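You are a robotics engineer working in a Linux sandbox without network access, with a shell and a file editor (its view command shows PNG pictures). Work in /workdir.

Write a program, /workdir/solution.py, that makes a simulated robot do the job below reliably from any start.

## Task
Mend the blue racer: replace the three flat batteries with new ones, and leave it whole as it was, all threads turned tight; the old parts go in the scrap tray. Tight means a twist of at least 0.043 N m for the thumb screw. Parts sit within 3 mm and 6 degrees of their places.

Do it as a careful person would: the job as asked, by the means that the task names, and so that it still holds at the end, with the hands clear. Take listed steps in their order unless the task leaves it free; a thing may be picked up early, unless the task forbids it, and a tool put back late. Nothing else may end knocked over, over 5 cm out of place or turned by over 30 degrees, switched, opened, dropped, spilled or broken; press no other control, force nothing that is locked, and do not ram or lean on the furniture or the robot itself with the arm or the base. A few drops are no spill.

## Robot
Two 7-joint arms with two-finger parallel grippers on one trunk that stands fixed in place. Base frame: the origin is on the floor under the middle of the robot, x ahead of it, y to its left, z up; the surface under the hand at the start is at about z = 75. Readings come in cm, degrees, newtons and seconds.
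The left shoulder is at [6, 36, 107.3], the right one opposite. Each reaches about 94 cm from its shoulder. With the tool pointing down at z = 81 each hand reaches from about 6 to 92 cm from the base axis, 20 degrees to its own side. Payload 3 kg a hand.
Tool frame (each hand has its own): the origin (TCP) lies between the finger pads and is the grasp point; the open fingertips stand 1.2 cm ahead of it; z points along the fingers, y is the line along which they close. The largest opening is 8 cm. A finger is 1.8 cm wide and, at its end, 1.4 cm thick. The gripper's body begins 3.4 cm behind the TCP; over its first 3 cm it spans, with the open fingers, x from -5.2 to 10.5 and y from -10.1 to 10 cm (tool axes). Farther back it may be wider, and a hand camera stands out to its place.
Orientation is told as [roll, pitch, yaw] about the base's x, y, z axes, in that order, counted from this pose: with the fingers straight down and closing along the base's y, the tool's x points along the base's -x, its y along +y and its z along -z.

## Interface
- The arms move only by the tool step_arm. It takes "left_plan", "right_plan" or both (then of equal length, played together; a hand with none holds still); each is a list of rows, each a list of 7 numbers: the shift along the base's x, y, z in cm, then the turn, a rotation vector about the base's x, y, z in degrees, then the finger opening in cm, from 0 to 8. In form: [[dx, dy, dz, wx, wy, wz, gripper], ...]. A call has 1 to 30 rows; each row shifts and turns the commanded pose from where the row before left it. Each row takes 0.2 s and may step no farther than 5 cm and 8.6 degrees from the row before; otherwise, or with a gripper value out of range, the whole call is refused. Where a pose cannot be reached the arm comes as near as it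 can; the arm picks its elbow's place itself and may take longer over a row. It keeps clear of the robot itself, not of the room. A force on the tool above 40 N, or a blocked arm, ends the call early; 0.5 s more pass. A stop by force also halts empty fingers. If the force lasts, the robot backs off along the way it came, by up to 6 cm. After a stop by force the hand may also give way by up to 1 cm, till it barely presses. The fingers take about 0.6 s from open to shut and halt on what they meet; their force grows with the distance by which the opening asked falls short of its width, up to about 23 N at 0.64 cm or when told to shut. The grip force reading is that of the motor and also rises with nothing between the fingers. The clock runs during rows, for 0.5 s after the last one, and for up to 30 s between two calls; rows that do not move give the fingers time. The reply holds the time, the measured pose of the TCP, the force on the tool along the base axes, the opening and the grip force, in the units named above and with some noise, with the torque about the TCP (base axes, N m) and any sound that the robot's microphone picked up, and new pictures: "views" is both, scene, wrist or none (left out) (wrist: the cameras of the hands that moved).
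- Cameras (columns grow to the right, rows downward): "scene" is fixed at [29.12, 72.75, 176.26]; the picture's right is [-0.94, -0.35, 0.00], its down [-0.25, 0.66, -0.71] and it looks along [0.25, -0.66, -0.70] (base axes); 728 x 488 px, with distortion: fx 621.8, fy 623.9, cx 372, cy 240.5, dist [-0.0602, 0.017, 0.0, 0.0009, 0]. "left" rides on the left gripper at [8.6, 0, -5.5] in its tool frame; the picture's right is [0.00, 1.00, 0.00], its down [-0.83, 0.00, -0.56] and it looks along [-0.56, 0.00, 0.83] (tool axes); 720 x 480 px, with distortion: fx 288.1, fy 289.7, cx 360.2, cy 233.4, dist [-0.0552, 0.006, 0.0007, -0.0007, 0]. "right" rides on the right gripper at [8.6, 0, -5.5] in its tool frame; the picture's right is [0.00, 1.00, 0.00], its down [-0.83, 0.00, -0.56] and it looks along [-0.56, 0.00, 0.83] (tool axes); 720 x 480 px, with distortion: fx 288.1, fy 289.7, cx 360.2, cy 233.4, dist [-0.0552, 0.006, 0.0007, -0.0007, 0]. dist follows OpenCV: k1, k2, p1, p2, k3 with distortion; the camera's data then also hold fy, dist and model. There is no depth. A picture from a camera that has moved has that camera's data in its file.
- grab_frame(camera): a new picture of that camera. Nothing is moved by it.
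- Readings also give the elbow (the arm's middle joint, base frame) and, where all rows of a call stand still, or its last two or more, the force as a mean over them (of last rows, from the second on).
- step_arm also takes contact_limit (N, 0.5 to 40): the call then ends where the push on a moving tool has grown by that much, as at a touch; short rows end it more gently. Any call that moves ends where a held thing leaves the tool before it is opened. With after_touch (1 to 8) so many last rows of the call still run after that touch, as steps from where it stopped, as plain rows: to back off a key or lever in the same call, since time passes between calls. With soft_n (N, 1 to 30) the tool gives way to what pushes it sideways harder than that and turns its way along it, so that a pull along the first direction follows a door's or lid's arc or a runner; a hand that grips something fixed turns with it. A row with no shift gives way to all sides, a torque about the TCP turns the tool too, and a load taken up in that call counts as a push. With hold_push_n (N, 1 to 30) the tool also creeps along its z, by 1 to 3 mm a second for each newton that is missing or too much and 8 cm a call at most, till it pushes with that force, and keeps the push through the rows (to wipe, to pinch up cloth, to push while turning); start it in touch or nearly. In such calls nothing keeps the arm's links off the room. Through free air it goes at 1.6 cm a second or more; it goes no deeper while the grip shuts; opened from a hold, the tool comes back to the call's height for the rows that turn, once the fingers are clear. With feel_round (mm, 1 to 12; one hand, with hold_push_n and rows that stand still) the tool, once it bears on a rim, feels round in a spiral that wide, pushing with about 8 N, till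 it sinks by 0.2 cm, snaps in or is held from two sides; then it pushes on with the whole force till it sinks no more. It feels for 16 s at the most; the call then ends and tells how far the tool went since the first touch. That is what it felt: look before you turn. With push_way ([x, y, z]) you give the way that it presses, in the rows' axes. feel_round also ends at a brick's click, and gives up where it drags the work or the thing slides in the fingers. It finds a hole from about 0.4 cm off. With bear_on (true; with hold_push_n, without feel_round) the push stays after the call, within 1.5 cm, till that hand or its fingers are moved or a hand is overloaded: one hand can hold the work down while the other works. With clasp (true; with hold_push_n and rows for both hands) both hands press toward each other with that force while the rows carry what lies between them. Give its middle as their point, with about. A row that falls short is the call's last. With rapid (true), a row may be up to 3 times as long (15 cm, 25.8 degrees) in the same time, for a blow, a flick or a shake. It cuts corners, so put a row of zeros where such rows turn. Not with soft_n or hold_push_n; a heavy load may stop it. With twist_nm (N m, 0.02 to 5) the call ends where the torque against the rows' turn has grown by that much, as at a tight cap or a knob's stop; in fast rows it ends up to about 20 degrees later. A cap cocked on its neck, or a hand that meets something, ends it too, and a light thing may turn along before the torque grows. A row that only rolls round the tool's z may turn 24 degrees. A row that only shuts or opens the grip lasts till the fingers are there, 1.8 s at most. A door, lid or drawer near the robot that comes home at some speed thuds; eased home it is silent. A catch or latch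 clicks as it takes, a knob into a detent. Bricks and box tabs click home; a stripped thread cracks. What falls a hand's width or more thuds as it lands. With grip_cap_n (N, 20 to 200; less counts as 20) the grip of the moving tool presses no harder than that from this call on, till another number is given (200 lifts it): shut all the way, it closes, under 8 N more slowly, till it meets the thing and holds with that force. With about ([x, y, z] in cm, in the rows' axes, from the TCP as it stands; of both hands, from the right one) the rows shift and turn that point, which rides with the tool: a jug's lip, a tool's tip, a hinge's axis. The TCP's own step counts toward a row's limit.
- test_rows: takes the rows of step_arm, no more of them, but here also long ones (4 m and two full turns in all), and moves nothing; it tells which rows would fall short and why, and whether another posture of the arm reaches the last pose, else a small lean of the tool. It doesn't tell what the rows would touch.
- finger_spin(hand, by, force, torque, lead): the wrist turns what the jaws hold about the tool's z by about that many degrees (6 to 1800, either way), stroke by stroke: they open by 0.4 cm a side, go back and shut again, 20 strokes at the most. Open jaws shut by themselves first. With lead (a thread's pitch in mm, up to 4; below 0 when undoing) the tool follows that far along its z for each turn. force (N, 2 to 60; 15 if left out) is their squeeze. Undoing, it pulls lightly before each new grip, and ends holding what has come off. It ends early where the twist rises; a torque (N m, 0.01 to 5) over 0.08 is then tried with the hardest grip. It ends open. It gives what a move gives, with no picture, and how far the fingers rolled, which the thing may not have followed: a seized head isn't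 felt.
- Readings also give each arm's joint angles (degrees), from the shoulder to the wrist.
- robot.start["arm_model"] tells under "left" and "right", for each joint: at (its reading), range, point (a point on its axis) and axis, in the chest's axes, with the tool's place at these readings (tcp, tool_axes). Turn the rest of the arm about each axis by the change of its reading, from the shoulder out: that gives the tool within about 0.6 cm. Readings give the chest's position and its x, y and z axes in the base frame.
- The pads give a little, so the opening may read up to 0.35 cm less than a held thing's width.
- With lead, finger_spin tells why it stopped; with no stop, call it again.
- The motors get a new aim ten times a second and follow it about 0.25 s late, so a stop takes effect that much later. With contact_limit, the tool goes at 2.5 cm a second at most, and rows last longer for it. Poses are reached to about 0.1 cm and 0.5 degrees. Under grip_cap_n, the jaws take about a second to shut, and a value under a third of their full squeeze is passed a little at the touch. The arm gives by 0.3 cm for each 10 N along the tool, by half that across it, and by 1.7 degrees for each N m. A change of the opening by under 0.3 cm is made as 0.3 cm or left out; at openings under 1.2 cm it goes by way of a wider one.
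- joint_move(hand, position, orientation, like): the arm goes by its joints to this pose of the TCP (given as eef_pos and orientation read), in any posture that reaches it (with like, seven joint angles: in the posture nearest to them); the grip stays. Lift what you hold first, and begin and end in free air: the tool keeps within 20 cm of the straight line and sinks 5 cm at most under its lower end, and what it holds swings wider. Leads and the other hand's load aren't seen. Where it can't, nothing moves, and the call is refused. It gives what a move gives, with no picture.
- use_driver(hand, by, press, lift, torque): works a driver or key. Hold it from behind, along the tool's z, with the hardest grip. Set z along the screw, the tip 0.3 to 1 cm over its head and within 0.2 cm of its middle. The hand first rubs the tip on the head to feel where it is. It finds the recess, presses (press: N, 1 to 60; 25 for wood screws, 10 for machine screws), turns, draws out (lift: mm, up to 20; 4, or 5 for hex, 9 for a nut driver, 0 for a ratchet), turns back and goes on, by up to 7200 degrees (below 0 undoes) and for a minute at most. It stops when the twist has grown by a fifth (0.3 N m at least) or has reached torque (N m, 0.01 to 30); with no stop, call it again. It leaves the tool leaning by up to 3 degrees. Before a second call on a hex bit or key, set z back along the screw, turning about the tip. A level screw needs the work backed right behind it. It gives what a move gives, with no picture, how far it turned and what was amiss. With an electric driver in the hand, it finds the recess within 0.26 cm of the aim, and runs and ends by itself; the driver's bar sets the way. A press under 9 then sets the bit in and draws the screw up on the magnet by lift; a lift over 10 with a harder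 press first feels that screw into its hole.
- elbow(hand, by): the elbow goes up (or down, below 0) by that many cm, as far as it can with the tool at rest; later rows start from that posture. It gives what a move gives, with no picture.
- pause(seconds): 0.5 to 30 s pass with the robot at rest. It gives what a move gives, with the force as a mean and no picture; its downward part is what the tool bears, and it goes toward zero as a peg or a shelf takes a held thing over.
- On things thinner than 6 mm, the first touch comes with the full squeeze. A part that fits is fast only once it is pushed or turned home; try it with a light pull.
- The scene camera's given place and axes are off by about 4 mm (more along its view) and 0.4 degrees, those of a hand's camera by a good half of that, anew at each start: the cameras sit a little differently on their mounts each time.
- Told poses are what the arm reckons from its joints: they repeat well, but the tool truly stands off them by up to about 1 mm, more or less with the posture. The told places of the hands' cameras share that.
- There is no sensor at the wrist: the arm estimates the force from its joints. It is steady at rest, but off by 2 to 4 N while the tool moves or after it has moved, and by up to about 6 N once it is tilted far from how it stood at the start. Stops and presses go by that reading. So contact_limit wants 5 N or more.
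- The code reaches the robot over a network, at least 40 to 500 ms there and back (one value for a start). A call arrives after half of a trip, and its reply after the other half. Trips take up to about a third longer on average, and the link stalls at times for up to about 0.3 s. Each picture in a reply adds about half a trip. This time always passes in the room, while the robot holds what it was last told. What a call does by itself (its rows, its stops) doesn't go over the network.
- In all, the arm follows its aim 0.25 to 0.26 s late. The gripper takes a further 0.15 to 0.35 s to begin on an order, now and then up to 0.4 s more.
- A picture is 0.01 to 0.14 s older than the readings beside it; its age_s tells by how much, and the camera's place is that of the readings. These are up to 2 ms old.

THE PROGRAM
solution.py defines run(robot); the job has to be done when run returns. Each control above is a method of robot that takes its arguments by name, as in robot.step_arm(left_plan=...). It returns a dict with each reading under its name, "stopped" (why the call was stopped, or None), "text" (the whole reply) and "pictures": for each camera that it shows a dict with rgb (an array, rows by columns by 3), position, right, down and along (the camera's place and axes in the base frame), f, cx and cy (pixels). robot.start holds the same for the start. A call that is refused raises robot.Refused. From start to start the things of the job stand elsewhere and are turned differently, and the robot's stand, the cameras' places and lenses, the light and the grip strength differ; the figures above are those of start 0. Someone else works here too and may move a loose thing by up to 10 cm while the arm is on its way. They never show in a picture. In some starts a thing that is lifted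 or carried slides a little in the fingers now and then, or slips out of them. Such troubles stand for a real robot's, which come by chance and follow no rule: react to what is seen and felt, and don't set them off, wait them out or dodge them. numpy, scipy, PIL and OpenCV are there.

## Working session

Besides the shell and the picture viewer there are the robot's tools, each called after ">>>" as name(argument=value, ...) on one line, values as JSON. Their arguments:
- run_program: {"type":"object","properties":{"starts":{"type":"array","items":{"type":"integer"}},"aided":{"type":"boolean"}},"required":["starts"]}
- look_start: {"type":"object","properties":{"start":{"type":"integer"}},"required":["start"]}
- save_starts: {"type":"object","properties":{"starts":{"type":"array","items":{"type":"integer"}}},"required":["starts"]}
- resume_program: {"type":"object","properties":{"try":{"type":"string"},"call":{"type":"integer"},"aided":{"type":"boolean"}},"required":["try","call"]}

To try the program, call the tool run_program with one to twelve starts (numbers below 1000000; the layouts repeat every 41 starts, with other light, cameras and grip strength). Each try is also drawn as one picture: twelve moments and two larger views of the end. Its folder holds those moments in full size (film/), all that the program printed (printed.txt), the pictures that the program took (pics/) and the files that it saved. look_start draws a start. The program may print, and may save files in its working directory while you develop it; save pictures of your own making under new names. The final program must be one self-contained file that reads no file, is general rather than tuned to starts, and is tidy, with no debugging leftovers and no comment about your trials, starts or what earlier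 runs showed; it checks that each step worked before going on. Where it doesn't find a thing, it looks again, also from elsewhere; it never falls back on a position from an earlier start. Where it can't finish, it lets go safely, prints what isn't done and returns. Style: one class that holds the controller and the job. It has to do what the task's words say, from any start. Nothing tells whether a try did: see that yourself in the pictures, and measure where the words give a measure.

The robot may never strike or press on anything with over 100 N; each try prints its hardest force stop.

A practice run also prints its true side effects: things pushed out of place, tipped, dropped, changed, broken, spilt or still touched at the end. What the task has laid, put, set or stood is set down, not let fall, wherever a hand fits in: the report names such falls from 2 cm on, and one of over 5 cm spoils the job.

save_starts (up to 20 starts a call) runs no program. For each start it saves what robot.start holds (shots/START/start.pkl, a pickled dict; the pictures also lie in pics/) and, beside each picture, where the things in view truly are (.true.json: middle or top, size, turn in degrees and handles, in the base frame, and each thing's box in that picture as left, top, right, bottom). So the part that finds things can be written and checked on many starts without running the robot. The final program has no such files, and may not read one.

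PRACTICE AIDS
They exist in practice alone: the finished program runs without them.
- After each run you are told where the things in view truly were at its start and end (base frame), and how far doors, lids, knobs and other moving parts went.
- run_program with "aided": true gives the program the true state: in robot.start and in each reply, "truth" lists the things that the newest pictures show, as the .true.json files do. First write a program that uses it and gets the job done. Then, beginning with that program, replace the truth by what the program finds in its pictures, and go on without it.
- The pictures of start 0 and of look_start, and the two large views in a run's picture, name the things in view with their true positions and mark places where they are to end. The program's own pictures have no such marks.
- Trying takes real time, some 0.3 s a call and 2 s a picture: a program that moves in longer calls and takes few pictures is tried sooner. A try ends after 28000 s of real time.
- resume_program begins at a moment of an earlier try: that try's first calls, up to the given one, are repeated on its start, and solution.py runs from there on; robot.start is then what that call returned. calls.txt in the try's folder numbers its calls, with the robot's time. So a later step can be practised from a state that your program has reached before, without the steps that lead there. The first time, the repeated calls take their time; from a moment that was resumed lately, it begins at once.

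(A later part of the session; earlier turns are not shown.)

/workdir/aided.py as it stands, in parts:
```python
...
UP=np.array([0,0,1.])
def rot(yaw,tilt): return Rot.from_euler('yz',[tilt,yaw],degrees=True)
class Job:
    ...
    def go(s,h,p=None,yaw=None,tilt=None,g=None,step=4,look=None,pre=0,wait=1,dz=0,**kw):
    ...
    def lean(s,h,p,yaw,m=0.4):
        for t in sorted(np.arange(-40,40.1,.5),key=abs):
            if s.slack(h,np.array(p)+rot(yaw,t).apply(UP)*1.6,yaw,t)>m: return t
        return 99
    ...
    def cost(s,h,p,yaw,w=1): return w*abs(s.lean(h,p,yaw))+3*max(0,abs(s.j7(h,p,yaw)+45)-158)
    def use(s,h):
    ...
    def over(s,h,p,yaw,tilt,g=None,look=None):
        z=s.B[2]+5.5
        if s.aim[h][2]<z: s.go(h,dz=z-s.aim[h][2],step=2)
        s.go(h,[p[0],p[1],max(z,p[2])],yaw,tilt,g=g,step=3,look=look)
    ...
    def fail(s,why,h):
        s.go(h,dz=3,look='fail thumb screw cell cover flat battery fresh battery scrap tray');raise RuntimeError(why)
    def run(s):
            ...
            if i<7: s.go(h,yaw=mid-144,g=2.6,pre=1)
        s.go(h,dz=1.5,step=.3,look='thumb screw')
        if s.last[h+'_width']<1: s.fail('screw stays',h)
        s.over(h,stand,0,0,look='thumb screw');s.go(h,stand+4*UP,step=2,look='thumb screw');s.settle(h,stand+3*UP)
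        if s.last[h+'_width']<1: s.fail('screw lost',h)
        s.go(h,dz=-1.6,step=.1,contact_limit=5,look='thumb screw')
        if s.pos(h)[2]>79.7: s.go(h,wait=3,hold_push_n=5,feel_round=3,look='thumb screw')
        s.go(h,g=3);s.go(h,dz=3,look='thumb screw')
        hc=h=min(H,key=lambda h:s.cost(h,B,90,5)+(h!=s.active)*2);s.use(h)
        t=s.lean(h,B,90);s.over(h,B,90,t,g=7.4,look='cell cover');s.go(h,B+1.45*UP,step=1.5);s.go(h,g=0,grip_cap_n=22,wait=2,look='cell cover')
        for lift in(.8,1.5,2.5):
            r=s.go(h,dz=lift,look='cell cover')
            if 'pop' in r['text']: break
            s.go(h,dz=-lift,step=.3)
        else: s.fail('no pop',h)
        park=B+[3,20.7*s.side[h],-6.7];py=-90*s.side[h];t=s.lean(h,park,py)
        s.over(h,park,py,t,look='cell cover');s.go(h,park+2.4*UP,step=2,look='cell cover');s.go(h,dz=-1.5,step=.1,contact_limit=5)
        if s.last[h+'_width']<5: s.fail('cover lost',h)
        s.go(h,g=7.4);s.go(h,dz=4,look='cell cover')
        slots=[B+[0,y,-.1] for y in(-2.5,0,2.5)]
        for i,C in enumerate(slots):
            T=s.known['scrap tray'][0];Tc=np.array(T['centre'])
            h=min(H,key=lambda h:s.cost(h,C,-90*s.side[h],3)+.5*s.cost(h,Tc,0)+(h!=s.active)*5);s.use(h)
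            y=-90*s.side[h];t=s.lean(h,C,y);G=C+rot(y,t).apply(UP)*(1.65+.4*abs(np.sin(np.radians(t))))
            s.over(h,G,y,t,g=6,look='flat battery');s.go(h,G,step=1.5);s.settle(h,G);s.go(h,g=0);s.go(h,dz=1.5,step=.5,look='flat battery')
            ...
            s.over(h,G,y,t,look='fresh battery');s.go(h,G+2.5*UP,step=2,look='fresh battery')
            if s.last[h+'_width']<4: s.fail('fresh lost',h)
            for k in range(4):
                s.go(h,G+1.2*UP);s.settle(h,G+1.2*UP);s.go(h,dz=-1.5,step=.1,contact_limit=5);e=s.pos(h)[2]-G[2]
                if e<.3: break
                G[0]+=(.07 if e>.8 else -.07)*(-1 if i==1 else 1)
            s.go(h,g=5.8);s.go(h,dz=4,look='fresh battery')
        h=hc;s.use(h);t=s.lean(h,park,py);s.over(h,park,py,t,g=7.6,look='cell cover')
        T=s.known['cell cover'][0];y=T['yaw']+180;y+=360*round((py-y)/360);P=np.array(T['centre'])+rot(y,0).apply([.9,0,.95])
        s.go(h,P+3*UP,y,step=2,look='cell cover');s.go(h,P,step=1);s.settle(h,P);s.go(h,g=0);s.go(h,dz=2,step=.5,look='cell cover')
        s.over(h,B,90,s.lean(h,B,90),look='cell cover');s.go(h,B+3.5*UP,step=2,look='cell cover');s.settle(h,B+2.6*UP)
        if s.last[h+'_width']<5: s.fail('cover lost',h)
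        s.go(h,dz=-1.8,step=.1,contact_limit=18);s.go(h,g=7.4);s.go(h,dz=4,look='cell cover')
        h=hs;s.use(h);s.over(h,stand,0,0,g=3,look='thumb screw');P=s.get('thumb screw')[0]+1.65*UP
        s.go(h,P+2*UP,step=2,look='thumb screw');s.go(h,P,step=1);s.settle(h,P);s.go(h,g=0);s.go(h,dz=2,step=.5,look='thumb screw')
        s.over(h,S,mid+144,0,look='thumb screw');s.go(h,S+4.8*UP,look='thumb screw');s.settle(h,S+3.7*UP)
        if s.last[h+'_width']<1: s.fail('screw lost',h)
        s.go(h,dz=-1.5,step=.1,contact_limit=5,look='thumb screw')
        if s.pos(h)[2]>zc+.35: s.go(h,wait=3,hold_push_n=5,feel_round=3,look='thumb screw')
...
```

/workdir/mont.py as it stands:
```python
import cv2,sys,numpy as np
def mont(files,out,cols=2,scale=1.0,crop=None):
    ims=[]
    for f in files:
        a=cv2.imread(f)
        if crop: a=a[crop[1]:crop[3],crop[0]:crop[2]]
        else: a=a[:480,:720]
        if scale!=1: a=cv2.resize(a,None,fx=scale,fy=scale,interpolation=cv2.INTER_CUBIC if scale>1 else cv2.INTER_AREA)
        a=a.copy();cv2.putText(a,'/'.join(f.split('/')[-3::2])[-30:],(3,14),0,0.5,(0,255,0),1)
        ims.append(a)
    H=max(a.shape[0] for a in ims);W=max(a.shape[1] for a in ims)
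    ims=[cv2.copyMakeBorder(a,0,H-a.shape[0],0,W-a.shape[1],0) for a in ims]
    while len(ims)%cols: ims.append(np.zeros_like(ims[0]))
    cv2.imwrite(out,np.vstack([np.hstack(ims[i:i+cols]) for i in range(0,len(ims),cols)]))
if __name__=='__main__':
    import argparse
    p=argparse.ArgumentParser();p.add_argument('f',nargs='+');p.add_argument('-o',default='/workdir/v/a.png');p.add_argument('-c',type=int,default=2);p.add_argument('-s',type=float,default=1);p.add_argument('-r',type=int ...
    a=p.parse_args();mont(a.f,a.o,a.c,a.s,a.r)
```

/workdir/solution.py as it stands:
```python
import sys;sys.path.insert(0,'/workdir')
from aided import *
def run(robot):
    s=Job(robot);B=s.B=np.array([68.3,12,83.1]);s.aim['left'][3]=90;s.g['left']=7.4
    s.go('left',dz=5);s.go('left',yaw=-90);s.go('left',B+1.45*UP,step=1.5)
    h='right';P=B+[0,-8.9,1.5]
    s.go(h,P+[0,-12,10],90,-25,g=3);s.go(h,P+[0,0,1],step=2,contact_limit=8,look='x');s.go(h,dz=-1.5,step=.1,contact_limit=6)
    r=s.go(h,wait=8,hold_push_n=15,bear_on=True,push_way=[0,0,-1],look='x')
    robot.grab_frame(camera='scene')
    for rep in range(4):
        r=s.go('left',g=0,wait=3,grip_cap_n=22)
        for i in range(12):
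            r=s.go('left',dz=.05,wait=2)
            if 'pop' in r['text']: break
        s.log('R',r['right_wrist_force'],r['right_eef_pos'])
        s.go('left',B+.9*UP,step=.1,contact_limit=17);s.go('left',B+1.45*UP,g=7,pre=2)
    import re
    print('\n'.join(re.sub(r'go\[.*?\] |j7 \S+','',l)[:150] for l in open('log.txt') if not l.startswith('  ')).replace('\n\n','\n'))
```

>>> resume_program(try="023_start4", call=44, aided=true)

```text
start 4: the program ran to its end; ended at 212 s after 59 calls; force stops 0; side effects: rally car is still touched; picture: runs/025_start4/film.png
truly, at the start (base frame, cm): fresh battery middle [59.3, -4.7, 77.7], turned -90.0 degrees; fresh battery middle [59.3, -8.5, 77.7], turned -90.0 degrees; fresh battery middle [59.3, -12.3, 77.7], turned -90.0 degrees; cell cover middle [68.3, 11.1, 83.6], turned -90.0 degrees; thumb screw middle [68.3, 6.1, 83.5], turned -90.0 degrees; rally scrap top [60.5, 32.7, 76.8], turned -90.0 degrees; scrap tray middle [60.5, 32.7, 77.9], turned -90.0 degrees; blue racer middle [68.3, 11.8, 80.5], turned -90.0 degrees; battery job board middle [65.5, 12.0, 78.6], turned -90.0 degrees; screwdriver middle [84.2, 36.3, 75.8], turned -70.0 degrees; blue racer leaflet middle [90.6, -11.4, 88.3], turned -94.0 degrees; test button middle [90.0, 22.0, 77.0], slid to -0.0 (shut 0.0, open 0.3)
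truly, at the end (base frame, cm): fresh battery middle [59.3, -4.7, 77.7], turned -90.0 degrees; fresh battery middle [59.3, -8.5, 77.7], turned -90.0 degrees; fresh battery middle [59.3, -12.3, 77.7], turned -90.0 degrees; cell cover middle [68.3, 11.1, 83.6], turned -90.0 degrees; thumb screw middle [56.9, 1.5, 77.7], turned -16.0 degrees; rally scrap top [60.5, 32.7, 76.8], turned -90.0 degrees; blue racer middle [68.3, 11.9, 80.5], turned -90.0 degrees; battery job board middle [65.5, 12.0, 78.6], turned -90.0 degrees; scrap tray middle [60.5, 32.7, 77.9], turned -90.0 degrees; test button middle [90.0, 22.0, 77.0], slid to -0.0 (shut 0.0, open 0.3); blue racer leaflet middle [90.6, -11.4, 88.3], turned -94.0 degrees; tester spring middle [92.6, 24.5, 77.5], slid to -0.0 (shut 0.0, open 0.3); battery tester middle [94.0, 22.0, 76.5], turned -90.0 degrees; screwdriver middle [84.2, 36.3, 75.8], turned -70.0 degrees; rechargeable battery middle [108.0, 23.4, 75.9], turned -84.0 degrees; charger switch middle [100.0, 39.4, 77.9], slid to 0.0 (shut 0.0, open 1.4)
truly, parts that move: test button slides from 0 (shut) to 3 (open) mm: -0 at the start, -0 to -0 on the way, -0 at the end; tester spring slides from 0 (shut) to 3 (open) mm: -0 at the start, -0 to -0 on the way, -0 at the end; charger switch slides from 0 (shut) to 14 (open) mm: 0 at the start, 0 to 0 on the way, 0 at the end
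85.02] [0.3, 0.2, -89.9] F [1.0, -0.4, 0.1] w 5.85 18.2   
c34 169.9 l [68.17, 11.95, 85.16] [0.3, 0.2, -89.9] F [0.5, -0.3, -0.6] w 5.85 17.9   
c35 171.2 l [68.17, 11.95, 85.16] [0.3, 0.2, -89.9] F [0.5, -0.3, -0.6] w 5.85 18.2   
c36 172.5 l [68.23, 11.99, 85.27] [0.3, 0.2, -89.9] F [0.8, -0.1, -0.4] w 5.85 18.2   
R [-4.3, -1.7, 15.3] [68.39, 3.12, 84.47]
c37 175.8 l [68.27, 11.98, 84.64] [0.3, 0.1, -89.9] F [-2.7, 1.7, 10.3] w 5.85 17.6   ['heard: snap']
c38 178.2 l [68.17, 11.94, 84.64] [0.3, 0.1, -89.9] F [-0.3, -0.1, -0.7] w 6.97 0.0   
c39 180.2 l [68.29, 12.0, 84.67] [0.3, 0.1, -89.9] F [1.8, -0.3, 1.2] w 5.85 18.3   
c40 181.6 l [68.29, 12.0, 84.67] [0.3, 0.1, -89.9] F [2.5, -0.6, -0.7] w 5.85 17.7   
c41 182.9 l [68.29, 12.0, 84.67] [0.3, 0.1, -89.9] F [2.2, -0.5, -0.8] w 5.85 17.9   
c42 184.2 l [68.28, 12.0, 84.68] [0.3, 0.2, -89.9] F [2.9, -0.9, -2.6] w 5.85 18.3   
c43 185.5 l [68.28, 12.0, 84.68] [0.3, 0.2, -89.9] F [2.7, -0.9, -2.6] w 5.85 17.7   
c44 186.8 l [68.28, 11.99, 84.7] [0.3, 0.3, -89.9] F [3.6, -1.4, -4.3] w 5.85 18.2   
c45 188.1 l [68.28, 11.99, 84.7] [0.3, 0.3, -89.9] F [3.6, -1.4, -4.2] w 5.85 17.8   
c46 189.4 l [68.28, 11.99, 84.7] [0.3, 0.3, -89.9] F [3.7, -1.4, -4.6] w 5.85 18.3   
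c47 190.7 l [68.22, 11.98, 85.03] [0.3, 0.1, -89.9] F [-0.4, 0.1, -0.7] w 5.85 17.9   ['heard: pop']
R [-4.1, -1.5, 15.1] [68.4, 3.12, 84.47]
c48 193.6 l [68.28, 12.0, 84.7] [0.3, 0.0, -89.9] F [-3.0, 2.3, 10.6] w 5.85 18.0   ['heard: snap']
c49 195.9 l [68.26, 11.91, 84.65] [0.3, 0.0, -89.9] F [1.0, 0.1, -0.4] w 6.97 0.0   
c50 197.8 l [68.27, 11.91, 84.67] [0.3, 0.0, -89.9] F [2.6, -0.1, 1.6] w 5.85 20.2   
c51 199.2 l [68.27, 11.91, 84.67] [0.3, 0.0, -89.9] F [3.5, -0.4, -0.2] w 5.85 20.3   
c52 200.4 l [68.27, 11.91, 84.67] [0.3, 0.0, -89.9] F [3.5, -0.4, -0.3] w 5.85 20.6   
c53 201.8 l [68.27, 11.91, 84.67] [0.3, 0.0, -89.9] F [4.2, -0.8, -2.1] w 5.85 20.4   
c54 203.1 l [68.27, 11.91, 84.67] [0.3, 0.0, -89.9] F [4.1, -0.8, -2.2] w 5.85 19.9   
c55 204.4 l [68.26, 11.91, 84.68] [0.3, 0.1, -89.9] F [5.2, -1.3, -4.0] w 5.85 19.5   
c56 205.7 l [68.26, 11.91, 84.68] [0.3, 0.1, -89.9] F [5.0, -1.3, -3.9] w 5.85 20.2   
c57 207.0 l [68.25, 11.92, 84.99] [0.3, 0.0, -89.9] F [0.5, 0.7, -0.7] w 5.85 19.8   ['heard: pop']
R [-4.0, -1.4, 15.2] [68.4, 3.12, 84.47]
c58 209.7 l [68.27, 11.94, 84.64] [0.2, 0.1, -89.9] F [-3.8, 2.6, 11.6] w 5.85 20.0   ['heard: snap']
c59 212.3 l [68.2, 11.93, 84.62] [0.3, 0.0, -89.9] F [0.1, 0.3, 0.3] w 6.94 0.0
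```

```bash
cd /workdir && ls runs/025_start4/pics runs/025_start4/film | head -40; head -24 runs/025_start4/log.txt | cut -c1-240; python3 mont.py runs/025_start4/pics/*scene.png $(ls runs/025_start4/pics/*right.png | tail -1) -c 2 -s 1.2 -o v/a.png
```

```text
runs/025_start4/film:
00_106s.png
01_111s.png
02_124s.png
03_131s.png
04_139s.png
05_147s.png
06_163s.png
07_173s.png
08_183s.png
09_194s.png
10_204s.png
11_212s.png

runs/025_start4/pics:
067_right.json
067_right.png
070_right.json
070_right.png
071_scene.json
071_scene.png
c1 108.8 l go[68.27, 12.06, 89.52, 90.0, 0.0] [68.24, 12.04, 89.55] [-0.1, 0.4, 89.9] F [-0.4, -1.4, 0.6] w 7.42 0.1 j7 104.9  
c2 111.3 l go[68.27, 12.06, 89.52, -90.0, 0.0] [68.24, 12.05, 89.58] [0.1, 0.2, -90.1] F [-0.9, 0.6, 0.0] w 7.42 0.2 j7 -60.8  
c3 113.0 l go[68.3, 12.0, 84.55, -90.0, 0.0] [68.27, 11.93, 84.59] [0.1, 0.2, -90.0] F [-0.6, -0.8, 0.4] w 7.42 0.1 j7 -59.5  
c4 116.5 r go[68.3, -8.9, 94.6, 90.0, -25.0] [68.27, -8.91, 94.55] [0.0, -24.9, 89.9] F [-0.2, -1.0, -0.1] w 3.0 0.2 j7 -92.6  
c5 124.3 r x[68.3, 3.1, 85.6, 90.0, -25.0] [68.26, 3.07, 85.64] [0.0, -24.9, 89.9] F [-0.9, -0.9, -0.5] w 3.0 0.0 j7 -70.4  
        T []
c6 128.2 r go[68.3, 3.1, 84.1, 90.0, -25.0] [68.32, 3.08, 84.51] [0.0, -24.9, 89.9] F [-1.7, -1.3, -0.1] w 2.97 0.0 j7 -70.6 stopped in row 15 (right hand): the force on the tool changed by as much as was asked; the 
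c7 130.5 r x[68.32, 3.08, 84.51, 90.0, -25.0] [68.39, 3.11, 84.47] [-0.1, -25.0, 90.0] F [-3.7, -1.5, 13.5] w 3.05 1.2 j7 -70.8  
        T []
c9 133.5 l go[68.3, 12.0, 84.55, -90.0, 0.0] [68.25, 11.98, 84.69] [0.3, 0.2, -90.0] F [1.7, 0.9, 1.8] w 5.85 18.2 j7 -59.5  ['heard: pop']
c10 134.8 l go[68.3, 12.0, 84.6, -90.0, 0.0] [68.25, 11.98, 84.69] [0.3, 0.2, -90.0] F [1.9, 0.8, 1.9] w 5.85 17.4 j7 -59.5  
c11 136.1 l go[68.3, 12.0, 84.65, -90.0, 0.0] [68.25, 11.99, 84.7] [0.2, 0.2, -89.9] F [2.2, 0.8, 0.4] w 5.85 18.1 j7 -59.4  
c12 137.4 l go[68.3, 12.0, 84.7, -90.0, 0.0] [68.25, 11.99, 84.71] [0.2, 0.2, -89.9] F [2.0, 0.8, 0.3] w 5.85 17.6 j7 -59.4  
c13 138.8 l go[68.3, 12.0, 84.75, -90.0, 0.0] [68.25, 11.95, 84.82] [0.3, 0.2, -90.0] F [1.2, 1.4, -0.2] w 5.85 18.1 j7 -59.4  
c14 140.3 l go[68.3, 12.0, 84.8, -90.0, 0.0] [68.25, 11.95, 84.82] [0.3, 0.2, -90.0] F [1.3, 1.4, -0.2] w 5.85 17.9 j7 -59.4  
c15 141.6 l go[68.3, 12.0, 84.85, -90.0, 0.0] [68.22, 11.94, 84.94] [0.2, 0.2, -90.0] F [0.8, 0.1, 0.2] w 5.85 18.1 j7 -59.4  
c16 142.9 l go[68.3, 12.0, 84.9, -90.0, 0.0] [68.22, 11.94, 84.94] [0.2, 0.2, -90.0] F [0.8, 0.1, 0.1] w 5.85 18.0 j7 -59.4  
c17 144.2 l go[68.3, 12.0, 84.95, -90.0, 0.0] [68.22, 11.94, 84.94] [0.2, 0.2, -90.0] F [0.8, 0.2, 0.0] w 5.85 18.2 j7 -59.4  
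c18 145.5 l go[68.3, 12.0, 85.0, -90.0, 0.0] [68.17, 11.93, 85.07] [0.2, 0.2, -90.0] F [0.3, 0.0, 0.1] w 5.85 17.8 j7 -59.5  
c19 146.8 l go[68.3, 12.0, 85.05, -90.0, 0.0] [68.2, 11.96, 85.12] [0.2, 0.2, -90.0] F [0.3, -0.1, -0.1] w 5.85 17.8 j7 -59.5  
c20 148.1 l go[68.3, 12.0, 85.1, -90.0, 0.0] [68.2, 11.96, 85.12] [0.2, 0.2, -90.0] F [0.4, -0.1, -0.1] w 5.85 17.5 j7 -59.5  
c21 149.4 l go[68.3, 12.0, 85.15, -90.0, 0.0] [68.19, 11.98, 85.26] [0.2, 0.2, -90.0] F [0.5, 0.2, -0.2] w 5.85 18.0 j7 -59.5  
R [-4.2, -1.6, 15.1] [68.39, 3.12, 84.47]
c22 152.7 l go[68.3, 12.0, 84.0, -90.0, 0.0] [68.29, 11.99, 84.56] [0.2, 0.2, -89.9] F [-0.1, 1.7, 9.5] w 5.85 18.3 j7 -59.4  ['heard: snap']
```

View /workdir/runs/025_start4/film.png

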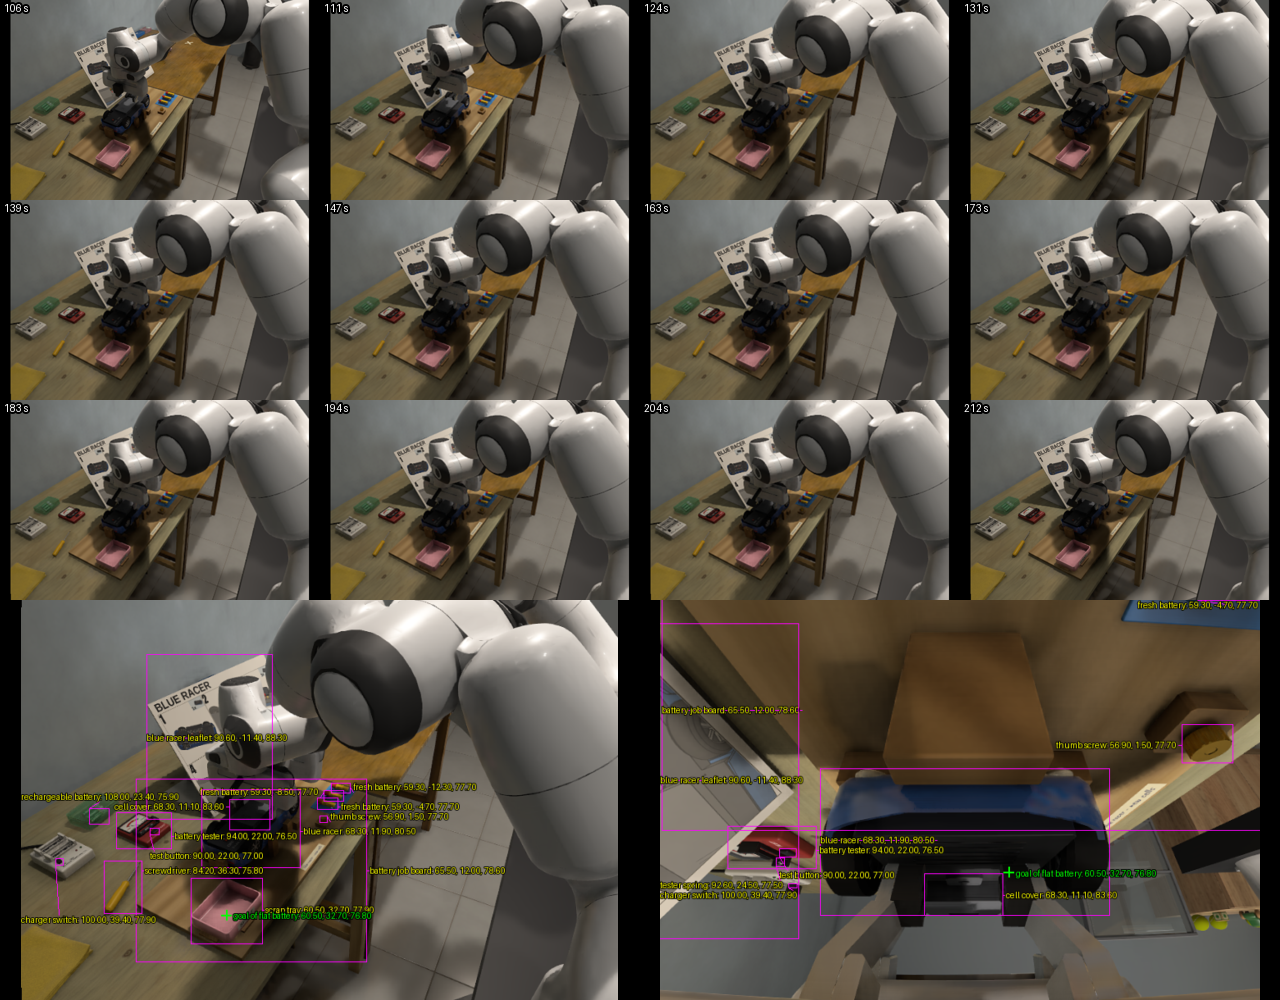

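```bash
cd /workdir && python3 - <<'E'
s=open('aided.py').read()
i=s.index("        hc=h=min(H,key=lambda h:s.cost(h,B,90,5)");j=s.index("        park=B+")
new="""        hc=h=min(H,key=lambda h:s.cost(h,B,-90*s.side[h],5)+(h!=s.active)*2);s.use(h);o=H[h=='left'];cy=-90*s.side[h]
        s.over(h,B,cy,0,g=7.4,look='cell cover');s.go(h,B+1.45*UP,step=1.5)
        P=B+[0,8.7*s.side[o],1.5];s.go(o,P+[-3,12*s.side[o],10],-cy,-25,g=3);s.go(o,P+UP,step=2,look='hold');s.go(o,dz=-1.5,step=.1,contact_limit=6)
        s.go(o,wait=8,hold_push_n=15,bear_on=True,push_way=[0,0,-1],look='hold')
        t=s.go(h,g=0,grip_cap_n=22,wait=2,look='cell cover')['text']+s.go(h,dz=1,step=.1,look='cell cover')['text']
        s.go(o,P+[0,3*s.side[o],4],step=2);s.go(o,P+[-3,12*s.side[o],10]);s.go(o,[45,45*s.side[o],110],0,0)
        if 'pop' not in t: s.fail('no pop',h)
"""
s=s[:i]+new+s[j:]
s=s.replace("s.over(h,park,py,t,look='cell cover');s.go(h,park+2.4","s.over(h,park,py,t,look='cell cover');s.go(h,park+2.4")
s=s.replace("s.over(h,B,90,s.lean(h,B,90),look='cell cover');s.go(h,B+3.5","s.over(h,B,cy,s.lean(h,B,cy),look='cell cover');s.go(h,B+3.5")
s=s.replace("y=T['yaw']+180;","y=T['yaw']+90+cy;").replace("rot(y,0).apply([.9,0,.95])","rot(y,0).apply([.9*cy/90,0,.95])")
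open('aided.py','w').write(s)
E
cp aided.py solution.py
```

```text
(no output)
```

>>> run_program(starts=[8,9,11,12,13,14,15,16,17,18], aided=true)

```text
start 8: the program ran to its end; ended at 417 s after 193 calls; force stops 0; side effects: none; picture: runs/026_start8/film.png
truly, at the start (base frame, cm): fresh battery middle [64.3, -9.7, 77.7], turned -90.0 degrees; fresh battery middle [64.3, -13.5, 77.7], turned -90.0 degrees; fresh battery middle [64.3, -17.3, 77.7], turned -90.0 degrees; cell cover middle [73.3, 6.1, 83.6], turned -90.0 degrees; thumb screw middle [73.3, 1.1, 83.5], turned -90.0 degrees; rally scrap top [65.5, 27.7, 76.8], turned -90.0 degrees; scrap tray middle [65.5, 27.7, 77.9], turned -90.0 degrees; blue racer middle [73.3, 6.8, 80.5], turned -90.0 degrees; battery job board middle [70.5, 7.0, 78.6], turned -90.0 degrees; blue racer leaflet middle [95.0, -13.2, 88.3], turned -92.0 degrees
truly, at the end (base frame, cm): cell cover middle [73.3, 6.0, 83.6], turned -90.0 degrees; thumb screw middle [73.3, 1.1, 83.5], turned -48.0 degrees; flat battery middle [63.4, 27.7, 77.5], turned 0.0 degrees; flat battery middle [65.5, 27.6, 77.5], turned -180.0 degrees; flat battery middle [67.6, 27.7, 77.5], turned 0.0 degrees; rally scrap top [65.5, 27.7, 76.8], turned -90.0 degrees; blue racer middle [73.3, 6.8, 80.5], turned -90.0 degrees; battery job board middle [70.5, 7.0, 78.6], turned -90.0 degrees; blue racer leaflet middle [95.0, -13.2, 88.3], turned -92.0 degrees; test button middle [95.0, 17.0, 77.0], slid to -0.0 (shut 0.0, open 0.3); scrap tray middle [65.5, 27.7, 77.9], turned -90.0 degrees; battery tester middle [99.0, 17.0, 76.5], turned -90.0 degrees; screwdriver middle [89.2, 31.3, 75.8], turned -70.0 degrees
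truly, parts that move: test button slides from 0 (shut) to 3 (open) mm: -0 at the start, -0 to -0 on the way, -0 at the end; tester spring slides from 0 (shut) to 3 (open) mm: -0 at the start, -0 to -0 on the way, -0 at the end; charger switch slides from 0 (shut) to 14 (open) mm: 0 at the start, 0 to 0 on the way, 0 at the end; front charger spring slides from 0 (shut) to 3 (open) mm: -0 at the start, -0 to -0 on the way, -0 at the end; tester needle turns from 0 (shut) to 85 (open) degrees: 0 at the start, 0 to 0 on the way, 0 at the end

start 9: the program ran to its end; ended at 478 s after 200 calls; force stops 0; side effects: none; picture: runs/026_start9/film.png
truly, at the start (base frame, cm): fresh battery middle [69.3, -19.7, 77.7], turned -90.0 degrees; fresh battery middle [69.3, -23.5, 77.7], turned -90.0 degrees; fresh battery middle [69.3, -27.3, 77.7], turned -90.0 degrees; cell cover middle [78.3, -3.9, 83.6], turned -90.0 degrees; thumb screw middle [78.3, -8.9, 83.5], turned -90.0 degrees; rally scrap top [70.5, 17.7, 76.8], turned -90.0 degrees; scrap tray middle [70.5, 17.7, 77.9], turned -90.0 degrees; blue racer middle [78.3, -3.2, 80.5], turned -90.0 degrees
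truly, at the end (base frame, cm): cell cover middle [78.3, -3.9, 83.6], turned -90.0 degrees; thumb screw middle [78.3, -8.9, 83.5], turned 149.0 degrees; flat battery middle [69.0, 17.6, 77.5], turned 180.0 degrees; flat battery middle [70.8, 17.7, 77.5], turned 0.0 degrees; flat battery middle [72.6, 17.6, 77.5], turned 180.0 degrees; rally scrap top [70.5, 17.7, 76.8], turned -90.0 degrees; blue racer middle [78.3, -3.2, 80.5], turned -90.0 degrees; battery job board middle [75.5, -3.0, 78.6], turned -90.0 degrees; blue racer leaflet middle [102.1, -21.2, 88.3], turned -89.0 degrees; test button middle [100.0, 7.0, 77.0], slid to -0.0 (shut 0.0, open 0.3); scrap tray middle [70.5, 17.7, 77.9], turned -90.0 degrees; battery tester middle [104.0, 7.0, 76.5], turned -90.0 degrees; screwdriver middle [94.2, 21.3, 75.8], turned -70.0 degrees
truly, parts that move: test button slides from 0 (shut) to 3 (open) mm: -0 at the start, -0 to -0 on the way, -0 at the end; tester spring slides from 0 (shut) to 3 (open) mm: -0 at the start, -0 to -0 on the way, -0 at the end; charger switch slides from 0 (shut) to 14 (open) mm: 0 at the start, 0 to 0 on the way, 0 at the end; tester needle turns from 0 (shut) to 85 (open) degrees: 0 at the start, 0 to 0 on the way, 0 at the end; green box lid turns from 0 (shut) to 115 (open) degrees: -0 at the start, -0 to -0 on the way, -0 at the end

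start 11: the program ran to its end; ended at 421 s after 198 calls; force stops 0; side effects: none; picture: runs/026_start11/film.png
truly, at the start (base frame, cm): fresh battery middle [69.3, -4.7, 77.7], turned -90.0 degrees; fresh battery middle [69.3, -8.5, 77.7], turned -90.0 degrees; fresh battery middle [69.3, -12.3, 77.7], turned -90.0 degrees; cell cover middle [78.3, 11.1, 83.6], turned -90.0 degrees; thumb screw middle [78.3, 6.1, 83.5], turned -90.0 degrees; rally scrap top [70.5, 32.7, 76.8], turned -90.0 degrees; scrap tray middle [70.5, 32.7, 77.9], turned -90.0 degrees; blue racer middle [78.3, 11.8, 80.5], turned -90.0 degrees; battery job board middle [75.5, 12.0, 78.6], turned -90.0 degrees
truly, at the end (base frame, cm): cell cover middle [78.3, 11.0, 83.6], turned -90.0 degrees; thumb screw middle [78.3, 6.1, 83.5], turned 51.0 degrees; flat battery middle [68.4, 32.8, 77.5], turned 0.0 degrees; flat battery middle [70.5, 32.7, 77.5], turned 180.0 degrees; flat battery middle [72.6, 32.8, 77.5], turned 0.0 degrees; rally scrap top [70.5, 32.7, 76.8], turned -90.0 degrees; blue racer middle [78.3, 11.8, 80.5], turned -90.0 degrees; battery job board middle [75.5, 12.0, 78.6], turned -90.0 degrees; blue racer leaflet middle [100.7, -13.0, 88.3], turned -93.0 degrees; test button middle [100.0, 22.0, 77.0], slid to -0.0 (shut 0.0, open 0.3); scrap tray middle [70.5, 32.7, 77.9], turned -90.0 degrees; battery tester middle [104.0, 22.0, 76.5], turned -90.0 degrees; screwdriver middle [94.2, 36.3, 75.8], turned -70.0 degrees
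truly, parts that move: test button slides from 0 (shut) to 3 (open) mm: -0 at the start, -0 to -0 on the way, -0 at the end; tester spring slides from 0 (shut) to 3 (open) mm: -0 at the start, -0 to -0 on the way, -0 at the end; charger switch slides from 0 (shut) to 14 (open) mm: 0 at the start, 0 to 0 on the way, 0 at the end; green box lid turns from 0 (shut) to 115 (open) degrees: -0 at the start, -0 to -0 on the way, -0 at the end; front charger spring slides from 0 (shut) to 3 (open) mm: -0 at the start, -0 to -0 on the way, -0 at the end; tester needle turns from 0 (shut) to 85 (open) degrees: 0 at the start, 0 to 0 on the way, 0 at the end

start 12: the program ran to its end; ended at 468 s after 211 calls; force stops 0; side effects: none; picture: runs/026_start12/film.png
truly, at the start (base frame, cm): fresh battery middle [54.3, -9.7, 77.7], turned -90.0 degrees; fresh battery middle [54.3, -13.5, 77.7], turned -90.0 degrees; fresh battery middle [54.3, -17.3, 77.7], turned -90.0 degrees; cell cover middle [63.3, 6.1, 83.6], turned -90.0 degrees; thumb screw middle [63.3, 1.1, 83.5], turned -90.0 degrees; rally scrap top [55.5, 27.7, 76.8], turned -90.0 degrees; scrap tray middle [55.5, 27.7, 77.9], turned -90.0 degrees; blue racer middle [63.3, 6.8, 80.5], turned -90.0 degrees; battery job board middle [60.5, 7.0, 78.6], turned -90.0 degrees; blue racer leaflet middle [87.3, -13.9, 88.3], turned -89.0 degrees; screwdriver middle [79.2, 31.3, 75.8], turned -70.0 degrees
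truly, at the end (base frame, cm): cell cover middle [63.3, 6.1, 83.6], turned -91.0 degrees; thumb screw middle [63.2, 1.1, 83.5], turned 54.0 degrees; flat battery middle [53.4, 27.8, 77.5], turned 0.0 degrees; flat battery middle [55.6, 27.7, 77.5], turned -179.0 degrees; flat battery middle [57.7, 27.7, 77.5], turned 1.0 degrees; rally scrap top [55.5, 27.7, 76.8], turned -90.0 degrees; blue racer middle [63.3, 6.8, 80.5], turned -91.0 degrees; battery job board middle [60.5, 7.0, 78.6], turned -90.0 degrees; blue racer leaflet middle [87.3, -13.9, 88.3], turned -89.0 degrees; test button middle [85.0, 17.0, 77.0], slid to -0.0 (shut 0.0, open 0.3); scrap tray middle [55.5, 27.7, 77.9], turned -90.0 degrees; battery tester middle [89.0, 17.0, 76.5], turned -90.0 degrees; screwdriver middle [79.2, 31.3, 75.8], turned -70.0 degrees
truly, parts that move: test button slides from 0 (shut) to 3 (open) mm: -0 at the start, -0 to -0 on the way, -0 at the end; tester spring slides from 0 (shut) to 3 (open) mm: -0 at the start, -0 to -0 on the way, -0 at the end; charger switch slides from 0 (shut) to 14 (open) mm: 0 at the start, 0 to 0 on the way, 0 at the end; green box lid turns from 0 (shut) to 115 (open) degrees: -0 at the start, -0 to -0 on the way, -0 at the end; front charger spring slides from 0 (shut) to 3 (open) mm: -0 at the start, -0 to -0 on the way, -0 at the end; tester needle turns from 0 (shut) to 85 (open) degrees: 0 at the start, 0 to 0 on the way, 0 at the end

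start 13: the program ran to its end; ended at 450 s after 199 calls; force stops 0; side effects: none; picture: runs/026_start13/film.png
truly, at the start (base frame, cm): fresh battery middle [69.3, -24.7, 77.7], turned -90.0 degrees; fresh battery middle [69.3, -28.5, 77.7], turned -90.0 degrees; fresh battery middle [69.3, -32.3, 77.7], turned -90.0 degrees; cell cover middle [78.3, -8.9, 83.6], turned -90.0 degrees; thumb screw middle [78.3, -13.9, 83.5], turned -90.0 degrees; rally scrap top [70.5, 12.7, 76.8], turned -90.0 degrees; scrap tray middle [70.5, 12.7, 77.9], turned -90.0 degrees; blue racer middle [78.3, -8.2, 80.5], turned -90.0 degrees; battery job board middle [75.5, -8.0, 78.6], turned -90.0 degrees
truly, at the end (base frame, cm): cell cover middle [78.3, -9.0, 83.6], turned -91.0 degrees; thumb screw middle [78.2, -14.0, 83.5], turned 48.0 degrees; flat battery middle [68.4, 12.6, 77.5], turned 180.0 degrees; flat battery middle [70.3, 12.8, 77.5], turned 0.0 degrees; flat battery middle [73.5, 12.6, 77.5], turned -180.0 degrees; rally scrap top [70.5, 12.7, 76.8], turned -90.0 degrees; blue racer middle [78.3, -8.2, 80.5], turned -91.0 degrees; battery job board middle [75.5, -8.0, 78.6], turned -90.0 degrees; blue racer leaflet middle [100.4, -29.3, 88.3], turned -89.0 degrees; test button middle [100.0, 2.0, 77.0], slid to -0.0 (shut 0.0, open 0.3); scrap tray middle [70.5, 12.7, 77.9], turned -90.0 degrees; tester spring middle [102.6, 4.5, 77.5], slid to -0.0 (shut 0.0, open 0.3); battery tester middle [104.0, 2.0, 76.5], turned -90.0 degrees; screwdriver middle [94.2, 16.3, 75.8], turned -70.0 degrees
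truly, parts that move: test button slides from 0 (shut) to 3 (open) mm: -0 at the start, -0 to -0 on the way, -0 at the end; tester needle turns from 0 (shut) to 85 (open) degrees: 0 at the start, 0 to 0 on the way, 0 at the end; tester spring slides from 0 (shut) to 3 (open) mm: -0 at the start, -0 to -0 on the way, -0 at the end; charger switch slides from 0 (shut) to 14 (open) mm: 0 at the start, 0 to 0 on the way, 0 at the end

start 14: the program ran to its end; ended at 357 s after 180 calls; force stops 1, the hardest at 45 N; side effects: none; picture: runs/026_start14/film.png
truly, at the start (base frame, cm): fresh battery middle [54.3, -9.7, 77.7], turned -90.0 degrees; fresh battery middle [54.3, -13.5, 77.7], turned -90.0 degrees; fresh battery middle [54.3, -17.3, 77.7], turned -90.0 degrees; cell cover middle [63.3, 6.1, 83.6], turned -90.0 degrees; thumb screw middle [63.3, 1.1, 83.5], turned -90.0 degrees; rally scrap top [55.5, 27.7, 76.8], turned -90.0 degrees; scrap tray middle [55.5, 27.7, 77.9], turned -90.0 degrees; blue racer leaflet middle [84.3, -15.6, 88.3], turned -90.0 degrees; blue racer middle [63.3, 6.8, 80.5], turned -90.0 degrees; battery job board middle [60.5, 7.0, 78.6], turned -90.0 degrees; screwdriver middle [79.2, 31.3, 75.8], turned -70.0 degrees
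truly, at the end (base frame, cm): fresh battery middle [63.3, 4.5, 83.0], turned -90.0 degrees; fresh battery middle [63.3, 9.5, 83.0], turned -89.0 degrees; fresh battery middle [63.3, 7.0, 83.0], turned 91.0 degrees; cell cover middle [69.6, 25.2, 76.9], turned -90.0 degrees; thumb screw middle [51.9, -3.5, 77.7], turned -10.0 degrees; blue racer middle [63.3, 6.9, 80.5], turned -89.0 degrees; battery job board middle [60.5, 7.0, 78.6], turned -90.0 degrees; test button middle [85.0, 17.0, 77.0], slid to -0.0 (shut 0.0, open 0.3); battery tester middle [89.0, 17.0, 76.5], turned -90.0 degrees; blue racer leaflet middle [84.3, -15.6, 88.3], turned -90.0 degrees; screwdriver middle [79.2, 31.3, 75.8], turned -70.0 degrees; rechargeable battery middle [102.9, 18.4, 75.9], turned -84.0 degrees; charger switch middle [95.0, 34.4, 77.9], slid to 0.0 (shut 0.0, open 1.4); green box lid middle [104.7, 18.0, 77.8], turned to -0.0 degrees (shut 0.0, open 115.0); battery charger middle [98.0, 32.0, 76.9], turned -90.0 degrees; rechargeable battery middle [105.0, 18.0, 75.9], turned -84.0 degrees
truly, parts that move: test button slides from 0 (shut) to 3 (open) mm: -0 at the start, -0 to -0 on the way, -0 at the end; tester spring slides from 0 (shut) to 3 (open) mm: -0 at the start, -0 to -0 on the way, -0 at the end; charger switch slides from 0 (shut) to 14 (open) mm: 0 at the start, 0 to 0 on the way, 0 at the end; green box lid turns from 0 (shut) to 115 (open) degrees: -0 at the start, -0 to -0 on the way, -0 at the end; front charger spring slides from 0 (shut) to 3 (open) mm: -0 at the start, -0 to -0 on the way, -0 at the end; tester needle turns from 0 (shut) to 85 (open) degrees: 0 at the start, 0 to 0 on the way, 0 at the end
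cover lost

start 15: the program ran to its end; ended at 445 s after 194 calls; force stops 0; side effects: none; picture: runs/026_start15/film.png
truly, at the start (base frame, cm): fresh battery middle [69.3, -4.7, 77.7], turned -90.0 degrees; fresh battery middle [69.3, -8.5, 77.7], turned -90.0 degrees; fresh battery middle [69.3, -12.3, 77.7], turned -90.0 degrees; cell cover middle [78.3, 11.1, 83.6], turned -90.0 degrees; thumb screw middle [78.3, 6.1, 83.5], turned -90.0 degrees; rally scrap top [70.5, 32.7, 76.8], turned -90.0 degrees; scrap tray middle [70.5, 32.7, 77.9], turned -90.0 degrees; blue racer middle [78.3, 11.8, 80.5], turned -90.0 degrees; battery job board middle [75.5, 12.0, 78.6], turned -90.0 degrees
truly, at the end (base frame, cm): cell cover middle [78.3, 11.1, 83.6], turned -90.0 degrees; thumb screw middle [78.3, 6.1, 83.5], turned 39.0 degrees; flat battery middle [68.5, 32.8, 77.5], turned 0.0 degrees; flat battery middle [70.5, 32.6, 77.5], turned -179.0 degrees; flat battery middle [72.6, 32.8, 77.5], turned 0.0 degrees; rally scrap top [70.5, 32.7, 76.8], turned -90.0 degrees; blue racer middle [78.3, 11.8, 80.5], turned -90.0 degrees; battery job board middle [75.5, 12.0, 78.6], turned -90.0 degrees; blue racer leaflet middle [100.6, -5.7, 88.3], turned -88.0 degrees; test button middle [100.0, 22.0, 77.0], slid to -0.0 (shut 0.0, open 0.3); scrap tray middle [70.5, 32.7, 77.9], turned -90.0 degrees; battery tester middle [104.0, 22.0, 76.5], turned -90.0 degrees; screwdriver middle [94.2, 36.3, 75.8], turned -70.0 degrees
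truly, parts that move: test button slides from 0 (shut) to 3 (open) mm: -0 at the start, -0 to -0 on the way, -0 at the end; tester spring slides from 0 (shut) to 3 (open) mm: -0 at the start, -0 to -0 on the way, -0 at the end; charger switch slides from 0 (shut) to 14 (open) mm: 0 at the start, 0 to 0 on the way, 0 at the end; tester needle turns from 0 (shut) to 85 (open) degrees: 0 at the start, 0 to 0 on the way, 0 at the end

start 16: the program ran to its end; ended at 484 s after 214 calls; force stops 0; side effects: none; picture: runs/026_start16/film.png
truly, at the start (base frame, cm): fresh battery middle [54.3, -14.7, 77.7], turned -90.0 degrees; fresh battery middle [54.3, -18.5, 77.7], turned -90.0 degrees; fresh battery middle [54.3, -22.3, 77.7], turned -90.0 degrees; cell cover middle [63.3, 1.1, 83.6], turned -90.0 degrees; thumb screw middle [63.3, -3.9, 83.5], turned -90.0 degrees; rally scrap top [55.5, 22.7, 76.8], turned -90.0 degrees; scrap tray middle [55.5, 22.7, 77.9], turned -90.0 degrees; screwdriver middle [79.2, 26.3, 75.8], turned -70.0 degrees; blue racer middle [63.3, 1.8, 80.5], turned -90.0 degrees; test button middle [85.0, 12.0, 77.0], slid to -0.0 (shut 0.0, open 0.3); battery job board middle [60.5, 2.0, 78.6], turned -90.0 degrees; blue racer leaflet middle [86.2, -18.8, 88.3], turned -86.0 degrees; duster middle [79.0, 48.0, 75.3], its own corners [[70.4, 54.5, 75.1], [70.4, 53.9, 75.3], [70.8, 54.0, 75.4], [71.2, 54.3, 75.6]], 27% lying open; battery tester middle [89.0, 12.0, 76.5], turned -90.0 degrees; charger switch middle [95.0, 29.4, 77.9], slid to 0.0 (shut 0.0, open 1.4); battery charger middle [98.0, 27.0, 76.9], turned -90.0 degrees
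truly, at the end (base frame, cm): cell cover middle [63.3, 1.1, 83.6], turned -91.0 degrees; thumb screw middle [63.2, -3.9, 83.5], turned 57.0 degrees; flat battery middle [53.3, 22.8, 77.5], turned 0.0 degrees; flat battery middle [55.5, 22.7, 77.5], turned -180.0 degrees; flat battery middle [57.6, 22.8, 77.5], turned 0.0 degrees; rally scrap top [55.5, 22.7, 76.8], turned -90.0 degrees; blue racer middle [63.3, 1.9, 80.5], turned -91.0 degrees; battery job board middle [60.5, 2.0, 78.6], turned -90.0 degrees; blue racer leaflet middle [86.2, -18.8, 88.3], turned -86.0 degrees; test button middle [85.0, 12.0, 77.0], slid to -0.0 (shut 0.0, open 0.3); scrap tray middle [55.5, 22.7, 77.9], turned -90.0 degrees; battery tester middle [89.0, 12.0, 76.5], turned -90.0 degrees; screwdriver middle [79.2, 26.3, 75.8], turned -70.0 degrees
truly, parts that move: test button slides from 0 (shut) to 3 (open) mm: -0 at the start, -0 to -0 on the way, -0 at the end; charger switch slides from 0 (shut) to 14 (open) mm: 0 at the start, 0 to 0 on the way, 0 at the end; tester spring slides from 0 (shut) to 3 (open) mm: -0 at the start, -0 to -0 on the way, -0 at the end; green box lid turns from 0 (shut) to 115 (open) degrees: -0 at the start, -0 to -0 on the way, -0 at the end; front charger spring slides from 0 (shut) to 3 (open) mm: -0 at the start, -0 to -0 on the way, -0 at the end; tester needle turns from 0 (shut) to 85 (open) degrees: 0 at the start, 0 to 0 on the way, 0 at the end

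start 17: the program ran to its end; ended at 501 s after 190 calls; force stops 0; side effects: none; picture: runs/026_start17/film.png
truly, at the start (base frame, cm): fresh battery middle [59.3, -19.7, 77.7], turned -90.0 degrees; fresh battery middle [59.3, -23.5, 77.7], turned -90.0 degrees; fresh battery middle [59.3, -27.3, 77.7], turned -90.0 degrees; cell cover middle [68.3, -3.9, 83.6], turned -90.0 degrees; thumb screw middle [68.3, -8.9, 83.5], turned -90.0 degrees; rally scrap top [60.5, 17.7, 76.8], turned -90.0 degrees; scrap tray middle [60.5, 17.7, 77.9], turned -90.0 degrees; blue racer middle [68.3, -3.2, 80.5], turned -90.0 degrees; screwdriver middle [84.2, 21.3, 75.8], turned -70.0 degrees; battery job board middle [65.5, -3.0, 78.6], turned -90.0 degrees; test button middle [90.0, 7.0, 77.0], slid to -0.0 (shut 0.0, open 0.3)
truly, at the end (base frame, cm): cell cover middle [68.3, -4.0, 83.6], turned -90.0 degrees; thumb screw middle [68.3, -9.0, 83.5], turned 62.0 degrees; flat battery middle [58.3, 17.7, 77.5], turned 180.0 degrees; flat battery middle [60.5, 17.7, 77.5], turned 0.0 degrees; flat battery middle [62.5, 17.7, 77.5], turned 179.0 degrees; rally scrap top [60.5, 17.7, 76.8], turned -90.0 degrees; blue racer middle [68.3, -3.2, 80.5], turned -90.0 degrees; battery job board middle [65.5, -3.0, 78.6], turned -90.0 degrees; blue racer leaflet middle [90.9, -23.7, 88.3], turned -91.0 degrees; scrap tray middle [60.5, 17.7, 77.9], turned -90.0 degrees; battery tester middle [94.0, 7.0, 76.5], turned -90.0 degrees; screwdriver middle [84.2, 21.3, 75.8], turned -70.0 degrees
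truly, parts that move: test button slides from 0 (shut) to 3 (open) mm: -0 at the start, -0 to -0 on the way, -0 at the end; tester spring slides from 0 (shut) to 3 (open) mm: -0 at the start, -0 to -0 on the way, -0 at the end; charger switch slides from 0 (shut) to 14 (open) mm: 0 at the start, 0 to 0 on the way, 0 at the end; tester needle turns from 0 (shut) to 85 (open) degrees: 0 at the start, 0 to 0 on the way, 0 at the end

start 18: the program ran to its end; ended at 154 s after 59 calls; force stops 0; side effects: none; picture: runs/026_start18/film.png
truly, at the start (base frame, cm): fresh battery middle [59.3, -9.7, 77.7], turned -90.0 degrees; fresh battery middle [59.3, -13.5, 77.7], turned -90.0 degrees; fresh battery middle [59.3, -17.3, 77.7], turned -90.0 degrees; cell cover middle [68.3, 6.1, 83.6], turned -90.0 degrees; thumb screw middle [68.3, 1.1, 83.5], turned -90.0 degrees; rally scrap top [60.5, 27.7, 76.8], turned -90.0 degrees; scrap tray middle [60.5, 27.7, 77.9], turned -90.0 degrees; blue racer leaflet middle [89.7, -9.5, 88.3], turned -90.0 degrees; blue racer middle [68.3, 6.8, 80.5], turned -90.0 degrees; battery job board middle [65.5, 7.0, 78.6], turned -90.0 degrees
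truly, at the end (base frame, cm): fresh battery middle [59.3, -9.7, 77.7], turned -90.0 degrees; fresh battery middle [59.3, -13.5, 77.7], turned -90.0 degrees; fresh battery middle [59.3, -17.3, 77.7], turned -90.0 degrees; cell cover middle [68.3, 6.1, 83.8], turned -90.0 degrees; thumb screw middle [56.9, -3.4, 77.7], turned -14.0 degrees; rally scrap top [60.5, 27.7, 76.8], turned -90.0 degrees; scrap tray middle [60.5, 27.7, 77.9], turned -90.0 degrees; screwdriver middle [84.2, 31.3, 75.8], turned -70.0 degrees; blue racer middle [68.3, 6.9, 80.5], turned -90.0 degrees; test button middle [90.0, 17.0, 77.0], slid to -0.0 (shut 0.0, open 0.3); battery job board middle [65.5, 7.0, 78.6], turned -90.0 degrees; battery tester middle [94.0, 17.0, 76.5], turned -90.0 degrees; charger switch middle [100.0, 34.4, 77.9], slid to 0.0 (shut 0.0, open 1.4); battery charger middle [103.0, 32.0, 76.9], turned -90.0 degrees; blue racer leaflet middle [89.7, -9.5, 88.3], turned -90.0 degrees
truly, parts that move: test button slides from 0 (shut) to 3 (open) mm: -0 at the start, -0 to -0 on the way, -0 at the end; tester spring slides from 0 (shut) to 3 (open) mm: -0 at the start, -0 to -0 on the way, -0 at the end; charger switch slides from 0 (shut) to 14 (open) mm: 0 at the start, 0 to 0 on the way, 0 at the end; tester needle turns from 0 (shut) to 85 (open) degrees: 0 at the start, 0 to 0 on the way, 0 at the end
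cover lost
```

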